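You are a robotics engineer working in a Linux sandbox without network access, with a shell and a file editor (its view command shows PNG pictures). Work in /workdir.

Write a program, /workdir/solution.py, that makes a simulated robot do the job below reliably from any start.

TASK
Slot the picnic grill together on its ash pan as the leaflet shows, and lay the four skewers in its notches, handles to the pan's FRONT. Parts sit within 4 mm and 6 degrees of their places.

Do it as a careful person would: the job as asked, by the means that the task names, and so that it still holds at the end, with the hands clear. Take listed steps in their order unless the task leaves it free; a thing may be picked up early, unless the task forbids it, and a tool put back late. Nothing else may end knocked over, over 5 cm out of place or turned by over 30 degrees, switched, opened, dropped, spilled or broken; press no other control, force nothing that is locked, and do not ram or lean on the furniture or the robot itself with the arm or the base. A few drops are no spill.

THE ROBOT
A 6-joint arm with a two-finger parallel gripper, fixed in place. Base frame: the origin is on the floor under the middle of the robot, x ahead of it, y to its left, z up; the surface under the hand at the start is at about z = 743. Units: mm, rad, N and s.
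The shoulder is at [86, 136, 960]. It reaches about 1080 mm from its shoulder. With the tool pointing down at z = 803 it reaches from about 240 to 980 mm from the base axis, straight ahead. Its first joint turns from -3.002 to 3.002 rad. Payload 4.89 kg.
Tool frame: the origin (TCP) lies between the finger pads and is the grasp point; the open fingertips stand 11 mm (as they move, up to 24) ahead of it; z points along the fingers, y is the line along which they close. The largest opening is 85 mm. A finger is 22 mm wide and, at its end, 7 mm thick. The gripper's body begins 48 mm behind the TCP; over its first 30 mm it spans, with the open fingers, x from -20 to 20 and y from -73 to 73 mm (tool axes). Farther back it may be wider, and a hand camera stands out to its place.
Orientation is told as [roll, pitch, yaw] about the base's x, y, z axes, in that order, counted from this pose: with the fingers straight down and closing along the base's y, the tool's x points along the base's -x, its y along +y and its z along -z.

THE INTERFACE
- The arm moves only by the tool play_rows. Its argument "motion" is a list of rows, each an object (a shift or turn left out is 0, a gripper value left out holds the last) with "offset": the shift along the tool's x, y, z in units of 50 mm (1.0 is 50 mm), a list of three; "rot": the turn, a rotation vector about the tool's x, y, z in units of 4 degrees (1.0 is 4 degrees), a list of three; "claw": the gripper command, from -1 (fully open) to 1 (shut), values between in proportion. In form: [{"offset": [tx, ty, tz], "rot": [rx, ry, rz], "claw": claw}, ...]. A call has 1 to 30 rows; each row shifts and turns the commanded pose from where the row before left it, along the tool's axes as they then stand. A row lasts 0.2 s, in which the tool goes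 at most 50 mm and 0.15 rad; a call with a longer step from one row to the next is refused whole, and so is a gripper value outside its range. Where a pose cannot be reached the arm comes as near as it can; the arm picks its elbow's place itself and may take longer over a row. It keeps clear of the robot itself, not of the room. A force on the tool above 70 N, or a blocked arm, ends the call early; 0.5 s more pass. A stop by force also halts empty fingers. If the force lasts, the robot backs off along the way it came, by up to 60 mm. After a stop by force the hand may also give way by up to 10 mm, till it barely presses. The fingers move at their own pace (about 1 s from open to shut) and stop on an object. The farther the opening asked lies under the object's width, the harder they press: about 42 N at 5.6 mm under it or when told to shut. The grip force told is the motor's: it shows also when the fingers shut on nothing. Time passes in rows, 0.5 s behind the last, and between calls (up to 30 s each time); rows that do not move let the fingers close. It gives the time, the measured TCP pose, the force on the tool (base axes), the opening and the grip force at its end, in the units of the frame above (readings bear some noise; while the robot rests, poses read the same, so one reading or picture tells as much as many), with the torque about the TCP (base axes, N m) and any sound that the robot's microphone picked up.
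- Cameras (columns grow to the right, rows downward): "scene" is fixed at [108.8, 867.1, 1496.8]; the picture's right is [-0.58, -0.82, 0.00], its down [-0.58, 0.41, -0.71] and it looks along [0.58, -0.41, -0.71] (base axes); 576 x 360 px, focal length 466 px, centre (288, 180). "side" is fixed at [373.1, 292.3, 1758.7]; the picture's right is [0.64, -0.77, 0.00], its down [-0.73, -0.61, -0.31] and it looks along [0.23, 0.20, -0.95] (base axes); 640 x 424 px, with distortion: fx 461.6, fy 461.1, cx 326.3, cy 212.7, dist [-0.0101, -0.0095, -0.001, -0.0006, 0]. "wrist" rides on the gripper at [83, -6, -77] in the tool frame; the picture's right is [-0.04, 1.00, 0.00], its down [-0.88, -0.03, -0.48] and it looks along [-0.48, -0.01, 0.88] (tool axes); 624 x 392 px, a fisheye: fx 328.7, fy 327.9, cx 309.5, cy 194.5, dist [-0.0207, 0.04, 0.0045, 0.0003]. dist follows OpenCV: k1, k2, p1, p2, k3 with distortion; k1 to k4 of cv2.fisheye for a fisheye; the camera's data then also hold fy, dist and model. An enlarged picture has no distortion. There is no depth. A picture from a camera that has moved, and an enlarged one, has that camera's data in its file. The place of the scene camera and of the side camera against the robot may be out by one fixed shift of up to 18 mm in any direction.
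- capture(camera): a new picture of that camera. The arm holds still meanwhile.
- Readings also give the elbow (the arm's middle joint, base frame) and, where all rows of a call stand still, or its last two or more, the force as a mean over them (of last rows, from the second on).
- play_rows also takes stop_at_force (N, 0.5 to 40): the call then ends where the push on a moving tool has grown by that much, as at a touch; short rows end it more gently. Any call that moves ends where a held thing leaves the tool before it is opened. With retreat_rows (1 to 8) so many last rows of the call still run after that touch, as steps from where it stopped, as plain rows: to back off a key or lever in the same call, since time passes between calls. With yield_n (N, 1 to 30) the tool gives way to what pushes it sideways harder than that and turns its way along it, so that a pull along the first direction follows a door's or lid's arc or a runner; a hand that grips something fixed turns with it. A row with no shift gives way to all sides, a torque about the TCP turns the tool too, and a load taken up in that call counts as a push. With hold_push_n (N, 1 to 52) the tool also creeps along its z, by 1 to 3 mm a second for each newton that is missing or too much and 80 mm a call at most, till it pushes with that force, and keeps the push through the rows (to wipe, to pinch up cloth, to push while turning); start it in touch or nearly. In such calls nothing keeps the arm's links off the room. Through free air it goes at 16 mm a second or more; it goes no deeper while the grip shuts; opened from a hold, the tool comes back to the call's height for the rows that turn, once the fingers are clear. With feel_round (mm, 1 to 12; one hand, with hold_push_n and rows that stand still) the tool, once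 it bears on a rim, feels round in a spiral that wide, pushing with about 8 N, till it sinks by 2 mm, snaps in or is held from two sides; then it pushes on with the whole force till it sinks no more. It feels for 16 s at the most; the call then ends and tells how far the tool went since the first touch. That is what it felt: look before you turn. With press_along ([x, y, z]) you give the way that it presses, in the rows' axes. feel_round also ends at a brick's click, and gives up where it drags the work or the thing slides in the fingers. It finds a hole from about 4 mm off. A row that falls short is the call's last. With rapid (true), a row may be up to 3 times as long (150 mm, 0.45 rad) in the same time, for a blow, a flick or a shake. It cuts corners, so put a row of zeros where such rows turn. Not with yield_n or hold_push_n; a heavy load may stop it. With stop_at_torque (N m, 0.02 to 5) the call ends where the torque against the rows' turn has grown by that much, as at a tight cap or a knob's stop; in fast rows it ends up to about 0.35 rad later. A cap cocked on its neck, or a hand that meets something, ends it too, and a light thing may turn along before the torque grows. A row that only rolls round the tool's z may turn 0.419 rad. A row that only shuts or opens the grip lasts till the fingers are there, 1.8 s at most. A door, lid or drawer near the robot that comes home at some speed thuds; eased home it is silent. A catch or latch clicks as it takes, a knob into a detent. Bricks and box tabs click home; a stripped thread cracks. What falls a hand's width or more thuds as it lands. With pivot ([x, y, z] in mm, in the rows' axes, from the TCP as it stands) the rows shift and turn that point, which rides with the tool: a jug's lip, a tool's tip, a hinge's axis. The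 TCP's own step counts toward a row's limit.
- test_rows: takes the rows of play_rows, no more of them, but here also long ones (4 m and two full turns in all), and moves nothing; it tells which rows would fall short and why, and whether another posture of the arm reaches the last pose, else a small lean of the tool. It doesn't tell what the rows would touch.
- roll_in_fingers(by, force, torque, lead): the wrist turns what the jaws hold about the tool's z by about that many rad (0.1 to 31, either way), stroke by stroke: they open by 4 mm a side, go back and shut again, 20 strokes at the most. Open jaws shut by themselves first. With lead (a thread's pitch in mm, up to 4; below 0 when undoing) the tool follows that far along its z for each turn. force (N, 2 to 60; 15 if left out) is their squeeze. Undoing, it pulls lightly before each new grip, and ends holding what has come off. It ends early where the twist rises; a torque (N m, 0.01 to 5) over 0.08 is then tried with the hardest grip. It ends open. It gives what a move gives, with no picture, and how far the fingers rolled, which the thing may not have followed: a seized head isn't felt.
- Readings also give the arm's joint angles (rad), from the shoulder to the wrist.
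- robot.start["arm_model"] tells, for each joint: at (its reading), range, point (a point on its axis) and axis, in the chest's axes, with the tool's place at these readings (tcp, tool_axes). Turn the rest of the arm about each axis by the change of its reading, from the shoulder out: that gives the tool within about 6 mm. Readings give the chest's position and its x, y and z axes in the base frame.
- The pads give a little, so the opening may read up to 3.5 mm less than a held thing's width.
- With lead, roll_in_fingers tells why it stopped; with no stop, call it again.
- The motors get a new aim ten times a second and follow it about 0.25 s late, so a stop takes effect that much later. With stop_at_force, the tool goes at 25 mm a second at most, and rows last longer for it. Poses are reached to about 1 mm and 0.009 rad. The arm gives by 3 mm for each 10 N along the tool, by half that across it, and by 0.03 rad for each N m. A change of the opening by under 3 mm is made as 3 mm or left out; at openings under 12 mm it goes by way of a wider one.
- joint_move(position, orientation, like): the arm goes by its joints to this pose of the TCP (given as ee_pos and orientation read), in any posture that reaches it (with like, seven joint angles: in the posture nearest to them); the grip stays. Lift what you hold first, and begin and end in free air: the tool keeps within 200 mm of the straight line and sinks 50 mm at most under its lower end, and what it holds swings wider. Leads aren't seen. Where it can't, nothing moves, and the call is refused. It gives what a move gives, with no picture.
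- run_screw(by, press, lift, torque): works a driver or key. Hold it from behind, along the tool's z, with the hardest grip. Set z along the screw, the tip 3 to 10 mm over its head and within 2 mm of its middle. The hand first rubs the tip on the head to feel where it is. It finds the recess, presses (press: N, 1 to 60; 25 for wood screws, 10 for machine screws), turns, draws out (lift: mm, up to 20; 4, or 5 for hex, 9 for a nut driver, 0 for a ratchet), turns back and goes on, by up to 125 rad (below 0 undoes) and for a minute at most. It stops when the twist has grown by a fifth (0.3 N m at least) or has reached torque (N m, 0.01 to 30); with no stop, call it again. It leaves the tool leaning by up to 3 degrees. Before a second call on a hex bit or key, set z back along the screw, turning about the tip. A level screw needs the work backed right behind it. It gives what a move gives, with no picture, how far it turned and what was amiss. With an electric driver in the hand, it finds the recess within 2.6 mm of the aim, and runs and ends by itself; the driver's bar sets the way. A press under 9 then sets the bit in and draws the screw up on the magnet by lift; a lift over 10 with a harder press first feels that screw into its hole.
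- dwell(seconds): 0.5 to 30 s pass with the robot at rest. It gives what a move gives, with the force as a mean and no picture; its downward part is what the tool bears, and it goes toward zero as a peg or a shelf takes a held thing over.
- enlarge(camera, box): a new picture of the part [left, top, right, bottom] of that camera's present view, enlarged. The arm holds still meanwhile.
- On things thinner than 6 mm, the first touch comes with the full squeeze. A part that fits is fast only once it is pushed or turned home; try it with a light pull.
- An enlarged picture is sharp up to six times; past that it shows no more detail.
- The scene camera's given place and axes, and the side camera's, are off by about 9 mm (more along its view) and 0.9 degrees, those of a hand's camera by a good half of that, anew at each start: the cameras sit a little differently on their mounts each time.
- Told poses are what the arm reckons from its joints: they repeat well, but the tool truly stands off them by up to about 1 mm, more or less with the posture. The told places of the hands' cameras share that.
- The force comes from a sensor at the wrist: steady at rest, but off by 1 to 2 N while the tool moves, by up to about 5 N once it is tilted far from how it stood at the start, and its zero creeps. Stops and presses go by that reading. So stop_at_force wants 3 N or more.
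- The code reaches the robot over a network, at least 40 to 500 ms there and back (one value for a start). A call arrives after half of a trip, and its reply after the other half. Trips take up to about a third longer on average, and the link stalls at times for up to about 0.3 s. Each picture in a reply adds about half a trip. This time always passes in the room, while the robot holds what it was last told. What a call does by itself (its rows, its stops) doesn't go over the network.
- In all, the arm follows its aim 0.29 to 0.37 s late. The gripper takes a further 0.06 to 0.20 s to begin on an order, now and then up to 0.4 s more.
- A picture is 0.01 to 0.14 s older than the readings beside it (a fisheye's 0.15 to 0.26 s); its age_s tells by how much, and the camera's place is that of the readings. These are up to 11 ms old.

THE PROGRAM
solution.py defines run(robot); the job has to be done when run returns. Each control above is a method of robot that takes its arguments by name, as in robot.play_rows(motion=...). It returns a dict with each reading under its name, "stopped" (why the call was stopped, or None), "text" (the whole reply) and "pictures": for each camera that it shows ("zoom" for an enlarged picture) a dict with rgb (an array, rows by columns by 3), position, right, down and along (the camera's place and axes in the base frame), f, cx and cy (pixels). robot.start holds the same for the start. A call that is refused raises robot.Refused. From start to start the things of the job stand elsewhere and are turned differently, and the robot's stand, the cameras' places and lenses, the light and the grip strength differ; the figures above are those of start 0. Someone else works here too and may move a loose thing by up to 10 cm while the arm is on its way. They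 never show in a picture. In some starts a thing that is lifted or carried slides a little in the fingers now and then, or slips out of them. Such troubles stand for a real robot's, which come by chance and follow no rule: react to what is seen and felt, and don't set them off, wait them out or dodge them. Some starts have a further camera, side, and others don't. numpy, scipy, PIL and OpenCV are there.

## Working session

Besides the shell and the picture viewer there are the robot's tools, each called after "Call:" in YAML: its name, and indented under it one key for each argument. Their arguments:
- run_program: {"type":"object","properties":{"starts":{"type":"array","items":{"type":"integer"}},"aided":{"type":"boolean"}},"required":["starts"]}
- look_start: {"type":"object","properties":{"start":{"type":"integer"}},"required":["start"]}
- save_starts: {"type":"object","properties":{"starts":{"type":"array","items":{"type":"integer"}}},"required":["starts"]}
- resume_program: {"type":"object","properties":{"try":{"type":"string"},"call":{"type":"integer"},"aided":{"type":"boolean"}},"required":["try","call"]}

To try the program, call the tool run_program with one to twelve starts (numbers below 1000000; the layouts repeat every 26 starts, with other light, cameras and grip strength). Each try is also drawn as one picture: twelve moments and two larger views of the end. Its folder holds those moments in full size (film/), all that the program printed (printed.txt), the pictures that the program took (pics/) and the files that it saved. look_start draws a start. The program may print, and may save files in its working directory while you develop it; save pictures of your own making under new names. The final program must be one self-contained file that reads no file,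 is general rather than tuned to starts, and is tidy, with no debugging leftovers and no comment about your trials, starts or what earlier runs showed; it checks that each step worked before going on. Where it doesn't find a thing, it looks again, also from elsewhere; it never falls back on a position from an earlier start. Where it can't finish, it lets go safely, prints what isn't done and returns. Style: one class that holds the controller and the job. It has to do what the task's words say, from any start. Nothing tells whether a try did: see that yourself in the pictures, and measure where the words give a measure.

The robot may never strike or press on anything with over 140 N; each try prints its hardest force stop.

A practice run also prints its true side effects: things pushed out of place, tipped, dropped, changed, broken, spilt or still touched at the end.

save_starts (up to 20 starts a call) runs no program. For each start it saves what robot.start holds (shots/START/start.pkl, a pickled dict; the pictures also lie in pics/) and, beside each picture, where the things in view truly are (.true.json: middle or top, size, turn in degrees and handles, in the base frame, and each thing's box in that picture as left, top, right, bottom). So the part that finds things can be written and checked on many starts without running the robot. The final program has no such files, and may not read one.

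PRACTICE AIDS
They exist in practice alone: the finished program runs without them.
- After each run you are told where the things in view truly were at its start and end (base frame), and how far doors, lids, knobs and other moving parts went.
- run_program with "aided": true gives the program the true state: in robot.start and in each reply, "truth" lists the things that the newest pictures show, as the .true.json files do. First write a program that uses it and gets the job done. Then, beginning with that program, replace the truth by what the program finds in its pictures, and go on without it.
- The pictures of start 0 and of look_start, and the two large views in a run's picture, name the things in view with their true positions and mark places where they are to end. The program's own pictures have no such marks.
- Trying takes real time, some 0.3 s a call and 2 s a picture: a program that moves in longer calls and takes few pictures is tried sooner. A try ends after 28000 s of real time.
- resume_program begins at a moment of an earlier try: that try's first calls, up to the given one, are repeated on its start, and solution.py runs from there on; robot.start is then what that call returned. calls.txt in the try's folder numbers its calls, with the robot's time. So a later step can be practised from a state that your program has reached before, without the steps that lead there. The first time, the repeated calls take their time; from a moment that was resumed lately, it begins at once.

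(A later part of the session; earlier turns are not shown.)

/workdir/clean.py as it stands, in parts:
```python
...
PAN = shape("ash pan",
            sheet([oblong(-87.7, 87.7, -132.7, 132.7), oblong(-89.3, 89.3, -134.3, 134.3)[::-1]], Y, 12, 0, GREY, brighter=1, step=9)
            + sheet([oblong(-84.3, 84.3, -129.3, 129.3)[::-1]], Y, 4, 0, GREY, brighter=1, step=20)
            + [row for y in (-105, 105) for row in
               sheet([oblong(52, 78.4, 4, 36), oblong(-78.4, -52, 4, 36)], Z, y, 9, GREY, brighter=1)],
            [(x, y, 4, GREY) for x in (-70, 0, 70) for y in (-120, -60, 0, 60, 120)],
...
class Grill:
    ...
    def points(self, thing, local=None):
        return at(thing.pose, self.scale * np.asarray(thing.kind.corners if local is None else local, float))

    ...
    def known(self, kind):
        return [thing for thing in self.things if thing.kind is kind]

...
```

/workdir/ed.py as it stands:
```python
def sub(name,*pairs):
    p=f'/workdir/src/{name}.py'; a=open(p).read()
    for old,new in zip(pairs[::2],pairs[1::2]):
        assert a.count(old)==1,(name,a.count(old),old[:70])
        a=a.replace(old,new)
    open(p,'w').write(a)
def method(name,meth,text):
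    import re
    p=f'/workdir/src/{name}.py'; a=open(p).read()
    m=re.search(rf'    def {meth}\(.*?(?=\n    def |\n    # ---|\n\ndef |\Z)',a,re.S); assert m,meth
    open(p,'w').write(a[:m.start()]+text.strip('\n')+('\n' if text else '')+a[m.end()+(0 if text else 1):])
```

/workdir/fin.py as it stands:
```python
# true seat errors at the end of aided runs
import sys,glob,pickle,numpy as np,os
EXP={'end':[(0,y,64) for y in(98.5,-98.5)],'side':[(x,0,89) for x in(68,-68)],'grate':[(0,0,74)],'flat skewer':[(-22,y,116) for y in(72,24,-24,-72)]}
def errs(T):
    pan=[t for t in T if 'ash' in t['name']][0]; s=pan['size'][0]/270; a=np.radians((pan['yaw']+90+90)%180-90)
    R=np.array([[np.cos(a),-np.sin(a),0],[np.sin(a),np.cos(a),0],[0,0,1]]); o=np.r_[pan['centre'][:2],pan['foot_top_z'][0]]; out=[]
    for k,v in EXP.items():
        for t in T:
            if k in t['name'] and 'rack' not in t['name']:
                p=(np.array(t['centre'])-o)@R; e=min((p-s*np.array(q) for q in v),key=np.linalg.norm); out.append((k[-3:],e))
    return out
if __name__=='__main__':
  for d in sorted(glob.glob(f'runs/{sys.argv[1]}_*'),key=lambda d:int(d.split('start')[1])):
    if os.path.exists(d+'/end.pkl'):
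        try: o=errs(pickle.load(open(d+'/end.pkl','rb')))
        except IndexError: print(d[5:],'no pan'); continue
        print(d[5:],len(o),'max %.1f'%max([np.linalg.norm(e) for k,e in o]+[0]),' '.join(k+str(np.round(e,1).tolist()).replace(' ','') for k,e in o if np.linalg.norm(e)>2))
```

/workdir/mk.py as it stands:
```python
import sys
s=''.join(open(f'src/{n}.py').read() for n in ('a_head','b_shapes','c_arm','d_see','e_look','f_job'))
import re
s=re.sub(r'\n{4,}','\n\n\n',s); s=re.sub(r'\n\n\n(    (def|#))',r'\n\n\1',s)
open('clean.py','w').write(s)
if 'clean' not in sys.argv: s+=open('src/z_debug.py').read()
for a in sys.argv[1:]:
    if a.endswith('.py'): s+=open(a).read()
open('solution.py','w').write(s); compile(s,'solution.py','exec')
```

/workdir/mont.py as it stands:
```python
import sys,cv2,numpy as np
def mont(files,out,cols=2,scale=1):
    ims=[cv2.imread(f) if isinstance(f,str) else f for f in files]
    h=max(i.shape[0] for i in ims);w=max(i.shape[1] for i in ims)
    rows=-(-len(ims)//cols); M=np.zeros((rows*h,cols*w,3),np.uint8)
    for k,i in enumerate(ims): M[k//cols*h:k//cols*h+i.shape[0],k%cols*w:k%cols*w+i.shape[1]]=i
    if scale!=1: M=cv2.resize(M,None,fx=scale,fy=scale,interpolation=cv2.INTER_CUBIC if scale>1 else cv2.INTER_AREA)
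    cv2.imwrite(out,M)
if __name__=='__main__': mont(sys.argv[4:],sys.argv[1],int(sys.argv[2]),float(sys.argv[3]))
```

```bash
cd /workdir && python3 - <<'E'
import ed
ed.method('d_see','on_bench','''
    def on_bench(self, points):
        """Which points lie ahead of the robot and, once the pan is known, in one row with it."""
        depth = 280 if self.fallen else 220
        rows = [abs(points[:, 0] - pan.pose[0, 3]) < depth + abs(points[:, 1] - pan.pose[1, 3]) / 4 for pan in self.known(PAN)]
        return np.all([points[:, 0] > 300, np.hypot(points[:, 0], points[:, 1]) < 1160, *rows], axis=0)
''')
E
python3 mk.py && cat r.py | head -40 && timeout 560 python3 t21.py
```

```text
# offline restore of a logged view
import pickle,glob,sys,cv2,numpy as np,time
from mont import mont
exec(open('/workdir/clean.py').read())
KINDS={k.name:k for k in (PAN,END,SIDE,GRATE,SKEWER,RACK)}
def raw(run,n): return pickle.load(open(f'/workdir/runs/{run}/v{n:03d}.pkl','rb'))
def load(run,*ns):
    g=Grill.__new__(Grill); views=[]
    for n in ns:
        d=raw(run,n); vars(g).update(d['state']); g.lenses=d['lenses']; g.chance=np.random.default_rng(0); g.last_seen={}; g.fallen=set(); g.tried=getattr(g,'tried',[]); g.bare=getattr(g,'bare',[])
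        g.things=[Thing(kind=KINDS[k],pose=p,tries=0,h=h) for k,p,h in d['things']]
        g.held=next((t for t in g.things if t.h),None); g.pan=next(iter(g.known(PAN)),None)
        l=dict(d['lens']); l['rgb']=cv2.imdecode(l['rgb'],1); v=g.develop(l,d['camera']); v.truth=g.truth=d['truth']; views.append(v)
    return g,views
def bgr(v): return np.ascontiguousarray(v.lens['rgb'][...,::-1])
def fm(v,d=1): return "["+" ".join(f"{x:.{d}f}" for x in v)+"]"
def tru(truth,kind): return [t for t in truth if {'skewer':'flat skewer'}.get(kind.name,kind.name) in t['name']]
def terr(g,th):
    c=g.points(th,th.kind.middle); l=tru(g.truth,th.kind)
    o=f"{th.kind.name[:3]} s{getattr(th,'support',0):.2f} t{np.degrees(np.arccos(np.clip(th.pose[2,2],-1,1))):.0f}"
    if not l: return o
    t=min(l,key=lambda t:np.linalg.norm(c-t['centre'])); per=360 if th.kind in(END,SKEWER) else 180
    dy=(np.degrees(np.arctan2(th.pose[1,0],th.pose[0,0]))-t['yaw']-(90 if th.kind in(PAN,SKEWER,RACK) else 0)+per/2)%per-per/2
    return o+f"/{t['tilt']} e{fm(c-t['centre'])} y{dy:.1f}"
def draw(g,v,things=None):
    im=bgr(v).copy(); im[v.hidden>0]//=2; im[v.hidden>0,0]+=60
    for th in g.things if things is None else things:
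        m=g.match(th,v,1.2)
        if not m: continue
        ok=set(m.found[m.close]); uv=pixels(v.lens,at(inv(g.eye(v)),g.points(th,th.kind.edges[m.seen,:3])))
        for i,p in zip(m.seen,uv): cv2.circle(im,tuple((p*8).astype(int).tolist()),9,(0,255,0) if i in ok else (255,0,255),-1,cv2.LINE_AA,3)
    return im
if __name__=='__main__':
    ims=[]
    for n in sys.argv[2:]:
        g,(v,)=load(sys.argv[1],int(n)); ims.append(draw(g,v))
    mont(ims,'/workdir/pics/a.png',min(3,len(ims)),0.75 if len(ims)>2 else 1)
Counter({(True, 'ok'): 37, (False, 'none'): 18, (True, 'none'): 10, (False, 'ok'): 1}) cpu 7.8 weak [0.43, 0.45, 0.5, 0.52, 0.52, 0.52, 0.52, 0.54]
19_12:63e+ 19_14:61e+ 19_18:33e+ 19_18:64e+ 19_3:65s+ 21_1:66e+ 21_18:33e+ 21_18:195e+ 21_8:27e+ 21_8:37e+
```

```bash
cd /workdir && python3 mk.py && grep -n "vain_searches\|depth = 280" solution.py
```

```text
261:        self.unladen, self.drawn, self.vain_searches = np.zeros((2, 3)), 0.0, 0
700:        depth = 280 if self.fallen else 220
1379:        self.vain_searches = 0 if self.loose(kind) or not self.missing(kind) else self.vain_searches + 1
1380:        if self.vain_searches > 2:
```

Call:
run_program:
  starts: [229,244,245,246,247,248,249,250]
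  aided: true

```text
start 229: the program ran to its end; ended at 1194 s after 460 calls; force stops 0; side effects: none; picture: runs/029_start229/film.png
truly, at the start (base frame, mm): steel ash pan middle [746.0, 179.0, 752.0], turned -93.0 degrees; black end plate middle [791.0, 573.0, 804.0], turned -1.0 degrees; red side plate middle [799.0, 447.0, 779.0], turned 15.0 degrees; black end plate middle [801.0, 508.0, 803.0], turned -178.0 degrees; red side plate middle [772.0, 395.0, 779.0], turned 179.0 degrees; fire grate middle [712.0, -210.0, 758.0], turned 178.0 degrees; flat skewer middle [725.0, 0.0, 757.0], turned -91.0 degrees; flat skewer middle [717.0, -31.0, 757.0], turned -87.0 degrees; flat skewer middle [703.0, -80.0, 757.0], turned -93.0 degrees; flat skewer middle [723.0, -109.0, 757.0], turned -91.0 degrees
truly, at the end (base frame, mm): steel ash pan middle [746.0, 179.0, 752.0], turned -93.0 degrees; black end plate middle [751.0, 278.0, 799.0], turned -3.0 degrees; red side plate middle [814.0, 175.0, 824.0], turned 87.0 degrees; black end plate middle [741.0, 80.0, 799.0], turned 177.0 degrees; red side plate middle [678.0, 182.0, 824.0], turned -93.0 degrees; fire grate middle [746.0, 178.0, 809.0], turned -93.0 degrees; flat skewer middle [724.0, 204.0, 851.0], turned -93.0 degrees; flat skewer middle [726.0, 252.0, 851.0], turned -93.0 degrees; flat skewer middle [722.0, 156.0, 851.0], turned -93.0 degrees; flat skewer middle [719.0, 108.0, 851.0], turned -93.0 degrees; plate rack middle [790.0, 480.0, 751.0], turned -91.0 degrees; picnic grill leaflet middle [1108.0, 174.0, 867.0], turned -115.0 degrees; skewer board middle [722.0, -126.0, 745.0], turned -91.0 degrees
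truly, parts that move: brown carton back bottom flap turns from 90 (shut) to 0 (open) degrees: 0 at the start, 0 to 0 on the way, 0 at the end
The grill is built and the four skewers lie in its notches.

start 244: the program ran to its end; ended at 896 s after 355 calls; force stops 0; side effects: none; picture: runs/029_start244/film.png
truly, at the start (base frame, mm): steel ash pan middle [586.0, 283.0, 759.0], turned -81.0 degrees; black end plate middle [603.0, 683.0, 809.0], turned -5.0 degrees; red side plate middle [593.0, 559.0, 785.0], turned 175.0 degrees; black end plate middle [598.0, 619.0, 809.0], turned -5.0 degrees; red side plate middle [579.0, 522.0, 785.0], turned 166.0 degrees; fire grate middle [646.0, -74.0, 766.0], turned -174.0 degrees; flat skewer middle [628.0, 100.0, 767.0], turned -84.0 degrees; flat skewer middle [632.0, 68.0, 767.0], turned -84.0 degrees; flat skewer middle [635.0, 37.0, 767.0], turned -84.0 degrees; flat skewer middle [638.0, 6.0, 767.0], turned -84.0 degrees; skewer board middle [640.0, -9.0, 754.0], turned -84.0 degrees; picnic grill leaflet middle [915.0, 275.0, 874.0], turned -86.0 degrees
truly, at the end (base frame, mm): steel ash pan middle [586.0, 283.0, 759.0], turned -81.0 degrees; black end plate middle [570.0, 378.0, 804.0], turned 9.0 degrees; red side plate middle [520.0, 272.0, 829.0], turned 99.0 degrees; black end plate middle [601.0, 188.0, 804.0], turned -171.0 degrees; red side plate middle [651.0, 293.0, 829.0], turned 99.0 degrees; fire grate middle [585.0, 284.0, 814.0], turned -80.0 degrees; flat skewer middle [577.0, 211.0, 855.0], turned -81.0 degrees; flat skewer middle [554.0, 350.0, 855.0], turned -81.0 degrees; flat skewer middle [569.0, 257.0, 855.0], turned -81.0 degrees; flat skewer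 middle [562.0, 303.0, 855.0], turned -81.0 degrees; picnic grill leaflet middle [915.0, 275.0, 874.0], turned -86.0 degrees; plate rack middle [596.0, 594.0, 758.0], turned -95.0 degrees; skewer board middle [640.0, -9.0, 754.0], turned -84.0 degrees
The grill is built and the four skewers lie in its notches.

start 245: the program ran to its end; ended at 878 s after 357 calls; force stops 0; side effects: none; picture: runs/029_start245/film.png
truly, at the start (base frame, mm): steel ash pan middle [683.0, 264.0, 751.0], turned -90.0 degrees; black end plate middle [685.0, 657.0, 800.0], turned -178.0 degrees; red side plate middle [689.0, 539.0, 776.0], turned 174.0 degrees; black end plate middle [696.0, 599.0, 800.0], turned -6.0 degrees; red side plate middle [682.0, 477.0, 776.0], turned 174.0 degrees; fire grate middle [693.0, -122.0, 757.0], turned 179.0 degrees; flat skewer middle [674.0, 57.0, 758.0], turned -90.0 degrees; flat skewer middle [695.0, 25.0, 758.0], turned -91.0 degrees; flat skewer middle [695.0, -7.0, 758.0], turned -91.0 degrees; flat skewer middle [694.0, -40.0, 758.0], turned -91.0 degrees; skewer board middle [694.0, -55.0, 745.0], turned -91.0 degrees
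truly, at the end (base frame, mm): steel ash pan middle [684.0, 265.0, 751.0], turned -90.0 degrees; black end plate middle [684.0, 360.0, 796.0], turned 0.0 degrees; red side plate middle [617.0, 265.0, 820.0], turned -90.0 degrees; black end plate middle [682.0, 170.0, 796.0], turned 180.0 degrees; red side plate middle [749.0, 264.0, 820.0], turned 89.0 degrees; fire grate middle [682.0, 265.0, 805.0], turned -90.0 degrees; flat skewer middle [661.0, 196.0, 846.0], turned -91.0 degrees; flat skewer middle [661.0, 242.0, 846.0], turned -91.0 degrees; flat skewer middle [663.0, 335.0, 846.0], turned -91.0 degrees; flat skewer middle [662.0, 289.0, 846.0], turned -91.0 degrees; picnic grill leaflet middle [959.0, 301.0, 867.0], turned -90.0 degrees; plate rack middle [693.0, 575.0, 750.0], turned -96.0 degrees
The grill is built and the four skewers lie in its notches.

start 246: the program ran to its end; ended at 933 s after 348 calls; force stops 0; side effects: none; picture: runs/029_start246/film.png
truly, at the start (base frame, mm): steel ash pan middle [621.0, 312.0, 764.0], turned -83.0 degrees; black end plate middle [628.0, 730.0, 817.0], turned 178.0 degrees; red side plate middle [639.0, 583.0, 791.0], turned 160.0 degrees; black end plate middle [609.0, 673.0, 817.0], turned -162.0 degrees; red side plate middle [621.0, 523.0, 791.0], turned 178.0 degrees; fire grate middle [656.0, -95.0, 770.0], turned -168.0 degrees; flat skewer middle [615.0, 102.0, 770.0], turned -78.0 degrees; flat skewer middle [623.0, 67.0, 770.0], turned -78.0 degrees; flat skewer middle [626.0, 33.0, 770.0], turned -81.0 degrees; flat skewer middle [637.0, -5.0, 770.0], turned -78.0 degrees; skewer board middle [641.0, -22.0, 757.0], turned -78.0 degrees
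truly, at the end (base frame, mm): steel ash pan middle [621.0, 311.0, 764.0], turned -83.0 degrees; black end plate middle [607.0, 413.0, 812.0], turned 7.0 degrees; red side plate middle [551.0, 302.0, 838.0], turned -83.0 degrees; black end plate middle [634.0, 210.0, 812.0], turned -173.0 degrees; red side plate middle [691.0, 321.0, 838.0], turned -82.0 degrees; fire grate middle [621.0, 311.0, 823.0], turned 97.0 degrees; flat skewer middle [595.0, 333.0, 866.0], turned -83.0 degrees; flat skewer middle [608.0, 235.0, 866.0], turned -82.0 degrees; flat skewer middle [602.0, 283.0, 866.0], turned -83.0 degrees; flat skewer middle [589.0, 384.0, 866.0], turned -82.0 degrees; plate rack middle [624.0, 627.0, 763.0], turned -92.0 degrees; picnic grill leaflet middle [991.0, 324.0, 878.0], turned -92.0 degrees
The grill is built and the four skewers lie in its notches.

start 247: the program ran to its end; ended at 874 s after 352 calls; force stops 0; side effects: none; picture: runs/029_start247/film.png
truly, at the start (base frame, mm): steel ash pan middle [590.0, 359.0, 748.0], turned -82.0 degrees; black end plate middle [532.0, 751.0, 800.0], turned 13.0 degrees; red side plate middle [562.0, 626.0, 775.0], turned -5.0 degrees; black end plate middle [547.0, 687.0, 800.0], turned 13.0 degrees; red side plate middle [576.0, 562.0, 775.0], turned -167.0 degrees; fire grate middle [579.0, -43.0, 754.0], turned 170.0 degrees; flat skewer middle [609.0, 134.0, 753.0], turned -100.0 degrees; flat skewer middle [611.0, 102.0, 753.0], turned -99.0 degrees; flat skewer middle [604.0, 66.0, 753.0], turned -104.0 degrees; flat skewer middle [593.0, 38.0, 753.0], turned -100.0 degrees; skewer board middle [590.0, 23.0, 741.0], turned -100.0 degrees; picnic grill leaflet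 middle [901.0, 395.0, 863.0], turned -76.0 degrees
truly, at the end (base frame, mm): steel ash pan middle [590.0, 358.0, 748.0], turned -82.0 degrees; black end plate middle [576.0, 456.0, 795.0], turned 8.0 degrees; red side plate middle [658.0, 367.0, 820.0], turned 98.0 degrees; black end plate middle [604.0, 260.0, 795.0], turned -172.0 degrees; red side plate middle [523.0, 349.0, 820.0], turned -82.0 degrees; fire grate middle [590.0, 358.0, 805.0], turned -82.0 degrees; flat skewer middle [565.0, 379.0, 847.0], turned -82.0 degrees; flat skewer middle [570.0, 331.0, 847.0], turned -82.0 degrees; flat skewer middle [578.0, 283.0, 847.0], turned -82.0 degrees; flat skewer middle [558.0, 427.0, 847.0], turned -82.0 degrees; picnic grill leaflet middle [901.0, 395.0, 863.0], turned -76.0 degrees; plate rack middle [553.0, 661.0, 747.0], turned -77.0 degrees
The grill is built and the four skewers lie in its notches.

start 248: the program ran to its end; ended at 1241 s after 448 calls; force stops 0; side effects: none; picture: runs/029_start248/film.png
truly, at the start (base frame, mm): steel ash pan middle [696.0, 329.0, 760.0], turned -82.0 degrees; black end plate middle [741.0, 751.0, 812.0], turned -14.0 degrees; red side plate middle [710.0, 624.0, 786.0], turned 166.0 degrees; black end plate middle [725.0, 686.0, 812.0], turned -14.0 degrees; red side plate middle [695.0, 559.0, 786.0], turned 166.0 degrees; fire grate middle [696.0, -40.0, 765.0], turned -180.0 degrees; flat skewer middle [695.0, 142.0, 764.0], turned -90.0 degrees; flat skewer middle [695.0, 109.0, 764.0], turned -90.0 degrees; flat skewer middle [708.0, 80.0, 764.0], turned -88.0 degrees; flat skewer middle [710.0, 44.0, 764.0], turned -91.0 degrees
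truly, at the end (base frame, mm): steel ash pan middle [694.0, 321.0, 760.0], turned -83.0 degrees; black end plate middle [681.0, 421.0, 807.0], turned 7.0 degrees; red side plate middle [624.0, 312.0, 833.0], turned 97.0 degrees; black end plate middle [706.0, 220.0, 807.0], turned -173.0 degrees; red side plate middle [763.0, 330.0, 833.0], turned 97.0 degrees; fire grate middle [693.0, 320.0, 817.0], turned -83.0 degrees; flat skewer middle [682.0, 245.0, 860.0], turned -83.0 degrees; flat skewer middle [668.0, 342.0, 860.0], turned -83.0 degrees; flat skewer middle [676.0, 293.0, 860.0], turned -83.0 degrees; flat skewer middle [663.0, 391.0, 860.0], turned -83.0 degrees; picnic grill leaflet middle [1034.0, 363.0, 874.0], turned -102.0 degrees; plate rack middle [709.0, 634.0, 758.0], turned -104.0 degrees; skewer board middle [696.0, 29.0, 752.0], turned -90.0 degrees
The grill is built and the four skewers lie in its notches.

start 249: the program ran to its end; ended at 923 s after 351 calls; force stops 0; side effects: none; picture: runs/029_start249/film.png
truly, at the start (base frame, mm): steel ash pan middle [697.0, 257.0, 764.0], turned -96.0 degrees; black end plate middle [676.0, 686.0, 817.0], turned -7.0 degrees; red side plate middle [658.0, 553.0, 791.0], turned 173.0 degrees; black end plate middle [667.0, 618.0, 817.0], turned -7.0 degrees; red side plate middle [650.0, 485.0, 791.0], turned 173.0 degrees; fire grate middle [649.0, -134.0, 770.0], turned 178.0 degrees; flat skewer middle [643.0, 65.0, 770.0], turned -101.0 degrees; flat skewer middle [654.0, 25.0, 770.0], turned -92.0 degrees; flat skewer middle [637.0, -9.0, 770.0], turned -96.0 degrees; flat skewer middle [652.0, -45.0, 770.0], turned -92.0 degrees; skewer board middle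 [651.0, -62.0, 757.0], turned -92.0 degrees
truly, at the end (base frame, mm): steel ash pan middle [697.0, 257.0, 764.0], turned -96.0 degrees; black end plate middle [708.0, 360.0, 812.0], turned -6.0 degrees; red side plate middle [626.0, 265.0, 839.0], turned -96.0 degrees; black end plate middle [687.0, 154.0, 812.0], turned 174.0 degrees; red side plate middle [769.0, 250.0, 839.0], turned 84.0 degrees; fire grate middle [697.0, 258.0, 823.0], turned -96.0 degrees; flat skewer middle [677.0, 285.0, 867.0], turned -96.0 degrees; flat skewer middle [673.0, 235.0, 867.0], turned -96.0 degrees; flat skewer middle [667.0, 184.0, 867.0], turned -96.0 degrees; flat skewer middle [682.0, 335.0, 867.0], turned -96.0 degrees; picnic grill leaflet middle [998.0, 228.0, 877.0], turned -96.0 degrees; plate rack middle [663.0, 589.0, 762.0], turned -97.0 degrees
The grill is built and the four skewers lie in its notches.

start 250: the program ran to its end; ended at 872 s after 343 calls; force stops 0; side effects: none; picture: runs/029_start250/film.png
truly, at the start (base frame, mm): steel ash pan middle [669.0, 235.0, 759.0], turned -85.0 degrees; black end plate middle [671.0, 638.0, 811.0], turned 2.0 degrees; red side plate middle [688.0, 508.0, 786.0], turned 160.0 degrees; black end plate middle [672.0, 575.0, 811.0], turned -178.0 degrees; red side plate middle [677.0, 440.0, 786.0], turned -178.0 degrees; fire grate middle [629.0, -176.0, 764.0], turned -176.0 degrees; flat skewer middle [615.0, 21.0, 764.0], turned -86.0 degrees; flat skewer middle [607.0, -7.0, 764.0], turned -85.0 degrees; flat skewer middle [635.0, -41.0, 764.0], turned -83.0 degrees; flat skewer middle [623.0, -86.0, 764.0], turned -86.0 degrees; plate rack middle [674.0, 543.0, 757.0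], turned -88.0 degrees
truly, at the end (base frame, mm): steel ash pan middle [669.0, 235.0, 759.0], turned -85.0 degrees; black end plate middle [660.0, 336.0, 806.0], turned 5.0 degrees; red side plate middle [600.0, 229.0, 832.0], turned -85.0 degrees; black end plate middle [678.0, 134.0, 806.0], turned -175.0 degrees; red side plate middle [739.0, 241.0, 832.0], turned 95.0 degrees; fire grate middle [669.0, 235.0, 816.0], turned 95.0 degrees; flat skewer middle [653.0, 159.0, 860.0], turned -85.0 degrees; flat skewer middle [649.0, 208.0, 860.0], turned -85.0 degrees; flat skewer middle [640.0, 307.0, 860.0], turned -85.0 degrees; flat skewer middle [644.0, 258.0, 860.0], turned -85.0 degrees; plate rack middle [674.0, 543.0, 757.0], turned -88.0 degrees; picnic grill leaflet middle [973.0, 208.0, 873.0], turned -100.0 degrees
The grill is built and the four skewers lie in its notches.
```

```bash
cd /workdir && python3 fin.py 029; grep -H '!!\|STOP\|NONE\|False' runs/029_*/log.txt | cut -c1-200 | head -50
```

```text
029_start229 9 max 1.8 
029_start244 9 max 1.6 
029_start245 9 max 2.0 end[-2.0,-0.1,0.4] ate[-2.0,0.0,-0.3]
029_start246 9 max 1.6 
029_start247 9 max 1.4 
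029_start248 9 max 1.7 
029_start249 9 max 1.8 
029_start250 9 max 0.8 
runs/029_start229/log.txt:313#122 !! ['heard: thud', 'stopped in row 27: the held thing left the tool; the commanded pose is now the measured one'] [738.8, 74.8, 985.6]
runs/029_start229/log.txt:313#122 travel STOP [-1 1 86] F[0.2 0.3 -0.6] 
runs/029_start229/log.txt:313#122 put False left[-1.2 0.7 155.8] F[0.2 0.3 -0.6] held False 
runs/029_start248/log.txt:146#55 plan NONE 1 end s0.73 t1/1 e[0.4 0.2 -0.1] y0.0 
runs/029_start248/log.txt:299#113 grill_stands v42 False 
```

```bash
cd /workdir && grep -v "strain" runs/029_start248/log.txt | sed -n 1,75p | cut -c1-220
```

```text
11#6 find v3 grate gra s0.83 t3/0 e[-7.0 -2.6 7.0] y-0.2 
39#19 find v7 grate gra s0.87 t1/0 e[-4.9 -5.2 8.6] y0.0 
39#19 find v7 grate gra s0.90 t1/0 e[-5.2 1.1 0.5] y0.2 
39#19 find v7 grate gra s0.89 t0/0 e[-3.3 2.7 1.6] y0.3 
39#19 find v7 grate gra s0.87 t0/0 e[-1.9 -5.0 -0.2] y0.1 
39#19 calibrate True scale 1.030 table 740.7 gra s0.91 t0/0 e[0.1 -0.2 -0.1] y-0.3[(1.03, 741.0)] 
39#19 find v7 ash pan ash s0.40 t0/0 e[-2.1 -1.5 -0.9] y0.1 
60#26 find v10 ash pan ash s0.66 t0/0 e[0.1 -0.5 -0.7] y-0.2 
60#26 find v10 side plate sid s0.61 t1/0 e[3.1 -2.4 0.8] y0.0 
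78#32 find v13 side plate sid s0.65 t0/0 e[-1.8 0.2 1.2] y-0.2; sid s0.67 t0/0 e[-0.4 -0.2 1.1] y-0.2 
78#32 find v13 end plate end s0.64 t1/1 e[0.6 -0.5 0.2] y-0.2; end s0.75 t2/1 e[0.9 -0.6 0.2] y-0.2 
103#38 find v16 skewer ske s0.84 t0/0 e[-0.6 -0.9 -0.3] y-0.8; ske s0.81 t0/0 e[-0.3 -1.2 -0.2] y-0.2; ske s0.81 t0/0 e[0.1 -0.3 -0.4] y-0.1; ske s0.76 t0/0 e[0.1 -0.5 -0.5] y-0.1 cpu12
119#40 find_bare 2 
126#43 find_front v18 [0.99 0.14 -0.00] [696.1 328.7 740.7] 
132#48 enlist v21 scene True [-22.0 2.3 0.5] [-0.2 1.5 0.3] 
132#51 enlist v24 side True [5.0 -1.9 -5.1] [-1.0 -0.5 0.5] 
132#51 effort 0.6 
132#51 effort 0.9 
132#51 effort 1.3 
132#51 effort 1.3 
146#55 confirm v26 True end s0.73 t1/1 e[0.4 0.2 -0.1] y0.0  
146#55 plan NONE 1 end s0.73 t1/1 e[0.4 0.2 -0.1] y0.0 
157#59 confirm v28 True end s0.72 t1/1 e[0.4 0.1 0.5] y-0.0  
182#68 take end plate True cost 1.8 G[0 0 103] z[0.51 0.00 -0.86] lean 0.02 to 0.05 goal 0.02 open 22 spare 24 off[0.1 -0.9 0.7] w2.0 g23.4 F[-0.6 1.9 -1.2] 
210#79 confirm v31 True sid s0.65 t0/0 e[-0.4 0.3 -0.4] y-0.4  
210#79 confirm v31 True sid s0.62 t0/0 e[0.2 0.1 -1.3] y-0.4  
210#79 find v31 side plate  
210#79 confirm v31 True end s0.70 t2/2 e[0.1 -0.8 -1.7] y-0.4  
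210#79 confirm v31 True end s0.76 t2/2 e[0.7 -0.8 -0.6] y-0.3  
210#79 find v31 end plate  
210#79 confirm v31 True pla s0.64 t0/0 e[-0.1 -0.8 1.8] y-0.4  
210#79 draw_rack None 
222#83 confirm v33 True ash s0.67 t0/0 e[0.3 -0.3 -0.8] y-0.0  
231#87 confirm v35 True end s0.76 t2/2 e[-0.2 -0.7 -0.7] y-0.3  
244#91 confirm v37 True end s0.69 t2/2 e[-0.5 -0.8 -0.6] y-0.3  
261#98 take end plate True cost 1.2 G[0 0 95] z[0.35 0.00 -0.94] lean 0.03 to 0.04 goal 0.03 open 22 spare 22 off[-0.1 -1.2 -0.1] w2.0 g23.9 F[1.0 2.4 -0.9] 
287#109 confirm v40 True sid s0.71 t0/0 e[-0.9 0.3 0.2] y-0.2  
287#109 confirm v40 True sid s0.66 t0/0 e[-0.5 -0.1 -0.8] y-0.3  
287#109 find v40 side plate  
287#109 confirm v40 True end s0.70 t2/2 e[0.0 -0.9 -1.5] y-0.2  
287#109 confirm v40 True end s0.77 t2/2 e[0.5 -1.0 -0.6] y-0.2  
287#109 find v40 end plate  
287#109 confirm v40 True pla s0.62 t0/0 e[0.3 -0.6 2.0] y-0.4  
287#109 draw_rack None 
299#113 grill_stands v42 False 
307#117 confirm v44 True ash s0.69 t0/0 e[-0.2 -0.2 -0.8] y-0.7  
322#122 confirm v46 True end s0.74 t2/2 e[-0.6 -0.6 -0.6] y-0.2  
341#129 take end plate True cost 4.4 G[-30 0 110] z[0.66 0.00 -0.75] lean 0.03 to 0.04 goal 0.00 open 22 spare 9 off[-0.4 1.4 -0.2] w2.0 g23.9 F[-1.4 -0.6 -1.5] 
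397#148 check_grip v49 end s0.42 t29/28 e[0.5 -0.6 -1.1] y-0.6 G[-29.8 0.0 110.0] z[0.66 0.00 -0.75] 
444#163 check_grip v52 end s0.42 t29/28 e[1.0 -1.1 -0.6] y-0.7 G[-29.8 0.0 110.0] z[0.66 0.00 -0.75] 
473#169 put True left[-0.5 -0.5 0.8] F[-2.0 1.0 -3.0] held True 
488#177 confirm v54 True ash s0.67 t0/0 e[0.1 -0.6 -0.8] y-0.8  
488#177 confirm v54 True end s0.70 t1/0 e[1.0 -0.1 -1.5] y-0.8 seat[0.7 0.8 -0.8] a0.6 
498#181 confirm v56 True end s0.65 t2/2 e[-0.5 -0.5 -0.3] y-0.1  
515#188 take end plate True cost 0.5 G[0 0 95] z[0.35 0.00 -0.94] lean 0.03 to 0.04 goal -0.00 open 22 spare 34 off[-1.2 -1.8 -0.9] w2.0 g24.1 F[-0.7 -0.5 -0.4] 
572#202 check_grip v58 end s0.77 t14/14 e[-0.2 0.3 0.9] y-0.3 G[-0.7 0.0 95.1] z[0.35 0.00 -0.94] 
588#206 put True left[0.3 -0.2 0.4] F[1.1 0.1 -1.7] held True 
603#214 confirm v60 True ash s0.56 t0/0 e[0.5 -0.6 -0.8] y-0.1  
603#214 confirm v60 True end s0.64 t1/1 e[-1.1 -0.1 -1.0] y0.0 seat[0.7 0.5 -0.3] a1.2 
603#214 confirm v60 True end s0.66 t1/0 e[0.9 -0.4 -1.6] y0.1 seat[0.6 0.5 -1.0] a0.6 
614#218 confirm v62 True sid s0.73 t0/0 e[0.1 0.2 0.1] y-0.2  
639#226 take side plate True cost 0.2 G[0 0 44] z[0.00 0.00 -1.00] lean -0.00 to -0.00 goal -0.00 open 22 spare 102 off[0.2 -0.1 -2.1] w2.0 g23.3 F[-0.2 -0.5 0.1] 
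666#235 check_grip v64 sid s0.84 t0/0 e[0.2 -0.5 0.5] y0.4 G[0.3 0.0 44.7] z[0.00 0.00 -1.00] 
676#238 put True left[0.3 0.4 1.4] F[0.1 0.3 -2.0] held True 
691#246 confirm v66 True ash s0.50 t0/0 e[-0.6 -0.8 -0.7] y-0.1  
691#246 confirm v66 True sid s0.75 t0/0 e[-0.4 -1.1 -0.3] y-0.4 seat[0.4 -0.2 0.6] a0.5 
703#250 confirm v68 True sid s0.69 t0/0 e[-0.3 0.1 -0.2] y-0.2  
729#258 take side plate True cost 0.2 G[0 0 44] z[0.18 0.00 -0.98] lean 0.00 to 0.00 goal -0.00 open 22 spare 70 off[-0.4 -0.1 1.0] w2.0 g23.8 F[-0.1 0.3 -0.2] 
760#268 check_grip v70 sid s0.66 t1/1 e[0.5 0.7 1.5] y-0.1 G[0.8 0.0 40.9] z[0.17 0.00 -0.99] 
770#271 put True left[-0.2 0.6 1.8] F[1.2 -0.3 -3.0] held True 
786#279 confirm v72 True ash s0.47 t0/0 e[-0.6 -0.7 -0.5] y-0.1  
786#279 confirm v72 True sid s0.74 t0/0 e[-0.1 -1.4 -0.5] y-0.5 seat[-0.2 -0.4 0.2] a0.6 
786#279 confirm v72 True sid s0.63 t0/0 e[0.3 -0.3 0.4] y-0.6 seat[-0.2 0.0 1.1] a0.5 
796#283 confirm v74 True gra s0.94 t0/0 e[0.1 0.4 0.0] y-0.1  
815#290 fingers shut 4.0 
```

View /workdir/runs/029_start248/film.png

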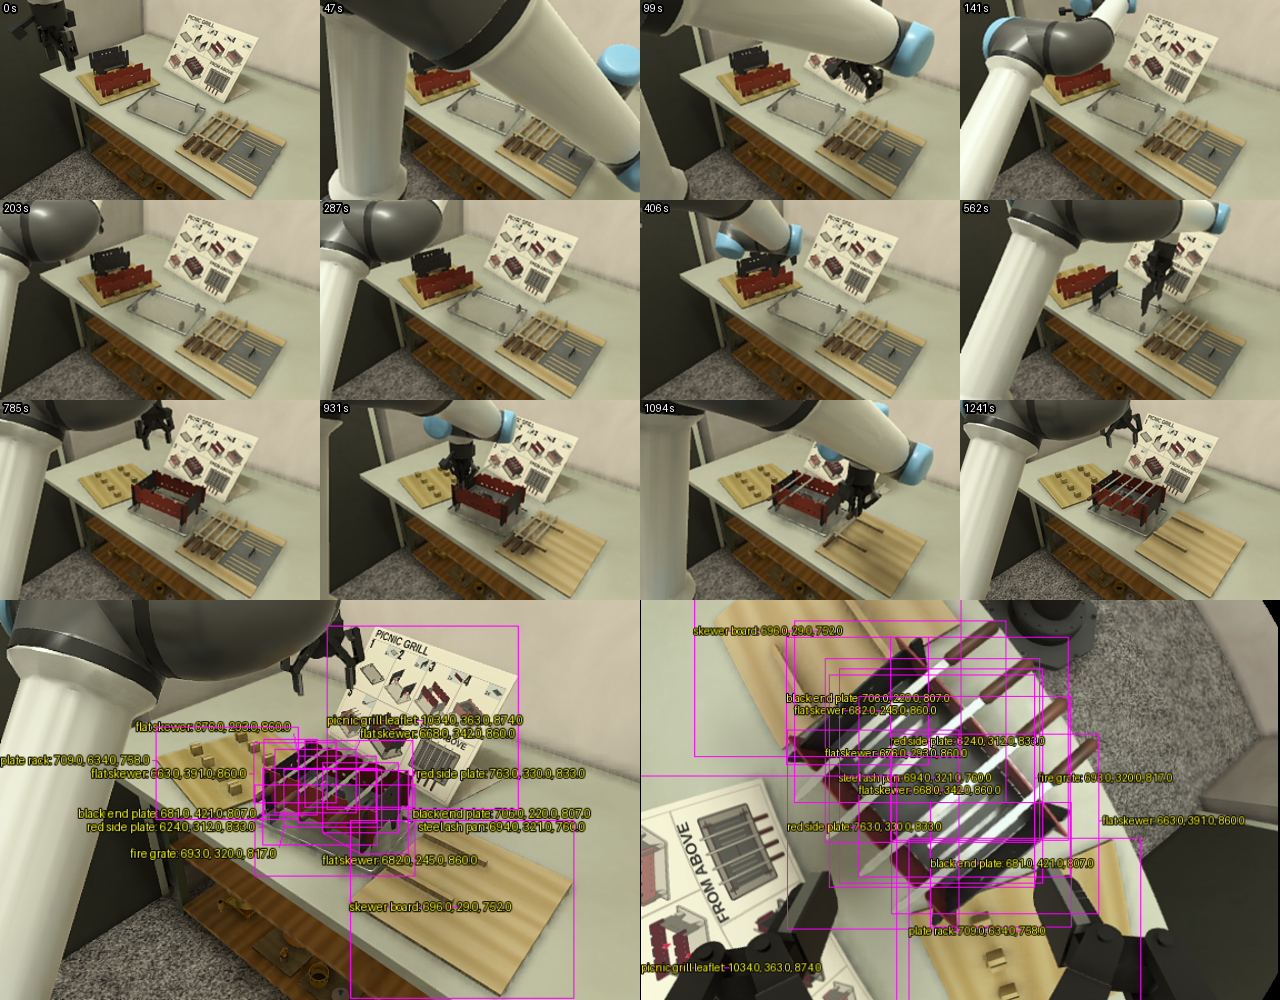

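```bash
cd /workdir && cp -r src src_ctx8a && python3 mk.py clean && wc -l solution.py && awk 'length>120' solution.py | wc -l && for f in a_head b_shapes c_arm d_see e_look f_job; do awk -v f=$f 'length>120 {print f":"NR":"length": "$0}' src/$f.py; done
```

```text
1426 solution.py
56
b_shapes:8:122:     (low, high), points = np.array(boxes, np.float32).T[..., None].copy(), points.T[:, None].astype(np.float32, order="C")
b_shapes:37:123:             rows += [[*(a + (i + 0.5) / n * (b - a)), *along, *outward, *through * thickness / 2, radius, colour, brighter]
b_shapes:60:121:     return Thing(name=name, edges=edges, faces=np.array(faces, float), boxes=boxes, cloud=cloud, corners=corners(bounds),
b_shapes:67:133:             sheet([oblong(-87.7, 87.7, -132.7, 132.7), oblong(-89.3, 89.3, -134.3, 134.3)[::-1]], Y, 12, 0, GREY, brighter=1, step=9)
b_shapes:87:122:              sheet([mirrored([(99.5, 0), (103.5, 6), (103.5, 35), (106.5, 35), (106.5, 6), (110.5, 0), (119, 0), (122, 6),
b_shapes:88:123:                               (122, 64), (119, 70), (79.5, 70), (76.5, 61), (67.5, 61), (64.5, 70), (31.5, 70), (28.5, 61),
b_shapes:94:122:                                                     for x in (-90, -72, -54, -36, 36, 54, 72, 90)], Y, 1, 2, GREY, step=8)
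b_shapes:98:134:               Z, [frame(p=shift) for shift in (-5 * Y, 5 * Y, -18 * X, 18 * X)] + [about(k * 96 * X, -k * 0.28 * Y) for k in (-1, 1)])
c_arm:95:121:         """A pose in reach, at or near the point, turned part way from the start to the goal as the last joint allows."""
c_arm:107:123:         """Moves up, across above all the things, and down to the goal; only an empty hand crosses without feeling its way.
d_see:41:129:             ends = [at(inv(self.eye(view)), self.points(match.thing, match.local + k * match.thing.kind.edges[match.found, 3:6]))
d_see:50:121:         """For each pixel, how far it is to an edge of this colour (in each of 8 directions) and to the colour itself."""
d_see:55:124:             edge = (strength > 3 * view.grain) & (strength ** 2 > 1.25 * (a + c)) & (np.hypot(a - c, 2 * b) > 0.7 * (a + c))
d_see:58:127:                 edge &= strength >= cv2.remap(strength, u + side * np.cos(across), v + side * np.sin(across), cv2.INTER_LINEAR)
d_see:62:131:             maps = [cv2.distanceTransform((mask == 0).astype(np.uint8), cv2.DIST_L2, 3) for mask in masks + [view.colours[colour]]]
d_see:93:122:         seen = (np.linalg.norm(normal, axis=1) > 0.3) & (abs((rays * half).sum(1)) >= 0.07 * np.linalg.norm(half, axis=1))
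d_see:111:130:         across, lengthwise = ((slopes[..., :3] * np.stack([d[:, 0] ** 2, 2 * d[:, 0] * d[:, 1], d[:, 1] ** 2], 1)[:, None]).sum(2)
d_see:179:135:         thing.support = min(shown[part].sum() / max(visible[part].sum() + 15, 0.7 * part.sum()) for part in parts if part.mean() > 0.3)
d_see:236:124:             return np.concatenate([self.likeness(kind, poses[i:i + 1000], views, blur) for i in range(0, len(poses), 1000)])
d_see:261:122:         return all((self.gap(faces, other) < near).mean() < 0.5 for other in self.known(thing.kind) if other is not thing)
d_see:265:131:         poses = np.concatenate([self.guesses(kind, view, 30000 // len(views)) for view in views * (1 + 4 * (kind in self.fallen))])
d_see:273:125:             likely = self.on_bench(centres) & (centres[:, 2] > self.table - 3) & ((poses[:, 2, 2] > 0) | (kind is not GRATE))
d_see:293:127:             merit = sum(self.likeness(thing.kind, base @ best @ inv(base) @ thing.pose, [view], blur) for thing, view in pairs)
d_see:298:124:         """Slides things together over the table, if the views show them clearly better elsewhere. Tells whether they do."""
d_see:319:127:         rows = [abs(points[:, 0] - pan.pose[0, 3]) < depth + abs(points[:, 1] - pan.pose[1, 3]) / 4 for pan in self.known(PAN)]
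d_see:326:124:             things = [Thing(kind=kind, pose=pose, tries=0) for pose in self.candidates(kind, [*map(self.remainder, views)])]
e_look:42:128:         return corners([(spot[0] - half, spot[0] + half), (spot[1] - half, spot[1] + half), (self.table + 20, self.table + 50)])
e_look:50:122:         views = self.look(self.region(spot, 105), (-140, 0, 360), (0, 150, 170), (40, 0, 220), (-150, -30, 160), floor=70)
e_look:59:127:                 matches += [SimpleNamespace(**{**vars(match), "thing": grate}) for match in self.matches([found], [view], 1.2)]
e_look:81:121:                  for view in [self.shoot(np.vstack([self.points(thing) for thing in group]), camera)] for thing in group]
e_look:93:125:         """Looks for the missing things of these kinds, farther and farther from the hint. Gives each find with its views."""
e_look:154:124:         beside = frame(np.stack([np.cross(Z, away), -away, Z], 1), (grate.pose[:3, 3] + 128 * away) * FLAT + self.table * Z)
e_look:197:126:         merit = {side: 1 - self.covered(edges, middle + offset, others).mean() - abs(offset[1] + 30) / 1500 - abs(side) / 3000
e_look:199:128:         sides = max(((a, b) for a in offsets for b in offsets if b - a > 130), key=lambda pair: merit[pair[0]] + merit[pair[1]])
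e_look:254:121:         """Tool poses near the present one in which a fixed camera has a good sight of the held thing; the best first."""
e_look:285:132:             slide, slid = inv(self.tool) @ thing.pose @ self.grip, np.linalg.norm(self.points(thing) - expected, axis=1).max() > 2.5
f_job:6:125:         spots = ((-85, 14, 27, 0), (-85, 14, 19, 0.3), (-105, 14, 23, 3), (-20, 8, 15, 2.5), (-45, 8, 15, 3), (15, 8, 15, 3))
f_job:13:125:             cost = tilt ** 2 + (3 if width > 10 else 50) * roll ** 2 + (11 - bite) ** 2 * width ** 2 / 6000 + 6 * (1 - up[2])
f_job:15:123:                 yield Way(spot[3] + cost, frame(R, x * X - (24 - depth) * R[:, 2]), width, opening, thing.pose, thing.pose)
f_job:21:123:             yield Way(3 * tilt ** 2, foot @ frame(R, (3 + abs(R[2]) @ (11, 0, 24)) * Z), width, 24, thing.pose, thing.pose)
f_job:38:123:                           base @ about((top - bite / 2) * Z, tip * X) @ inv(foot), base @ frame(turn(tip * X)) @ inv(foot))
f_job:50:129:                 yield Way(cost, frame(R, tcp + (x - 11 * np.sign(tilt)) * X), width, min(width + 10, 85), thing.pose, thing.pose)
f_job:99:125:         near, *beside = (cloud[(self.gap(cloud, Thing(kind=thing.kind, pose=pose)) < 200) & (cloud[:, 2] > pose[2, 3] - 130)]
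f_job:108:124:             entry, tool, out, by_edges = way.entry @ way.grip, way.pose @ way.grip, self.way_out(thing, way), way.width > 30
f_job:114:131:             ends = [(more + 12 / max(self.spare(end, shifted(end, RISE[thing.kind] * Z)), 1e-3) + 0.05 * abs(self.posture(end)[1]),
f_job:122:129:             cost += cramp(self.room(entry, way.opening, around)) + 10 * (gaps(at(inv(entry), around), paired([sweep])) < 0).any()
f_job:201:122:         """Draws a grate that is caught under the skewer rails slowly away, bearing on its tab so that the board stays."""
f_job:206:130:             if away @ (self.tool - rest)[:3, 3] > 15 or not self.line(shifted(self.aim, away * (away @ lack) + Z * lack), step=1):
f_job:212:126:         """Carries the held thing to just above its goal, minding where the grill is and how the thing sits in the fingers."""
f_job:238:124:                 if self.held and (self.tool - plan.goal @ self.grip)[2, 3] < (7 if self.over_pan(plan.goal[:3, 3]) else 25):
f_job:271:126:         for skewer in sorted(self.known(SKEWER), key=lambda skewer: np.linalg.norm((skewer.pose - self.pan.pose)[:3, 3]))[:2]:
f_job:275:122:                 self.things = present + [Thing(kind=kind, pose=seat) for kind in (END, SIDE) for seat in self.seats(kind)]
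f_job:331:127:                              self.points(rack, (0, y, max(12, 35 - (2 * run + 5) * np.tan(slope)))) + self.scale * run * ahead)
f_job:335:122:         """Where a lying plate can be slid to, each place with the effort of getting it from there to one of the goals."""
f_job:361:128:             stops += self.open_goals(thing, [place @ self.upside_down(kind) for place, in self.props(kind, [0.58])], plates, 16)
f_job:381:121:             thing = min(self.loose(kind), key=lambda thing: min(30, self.effort(thing, self.goals(thing))) + thing.tries)
```

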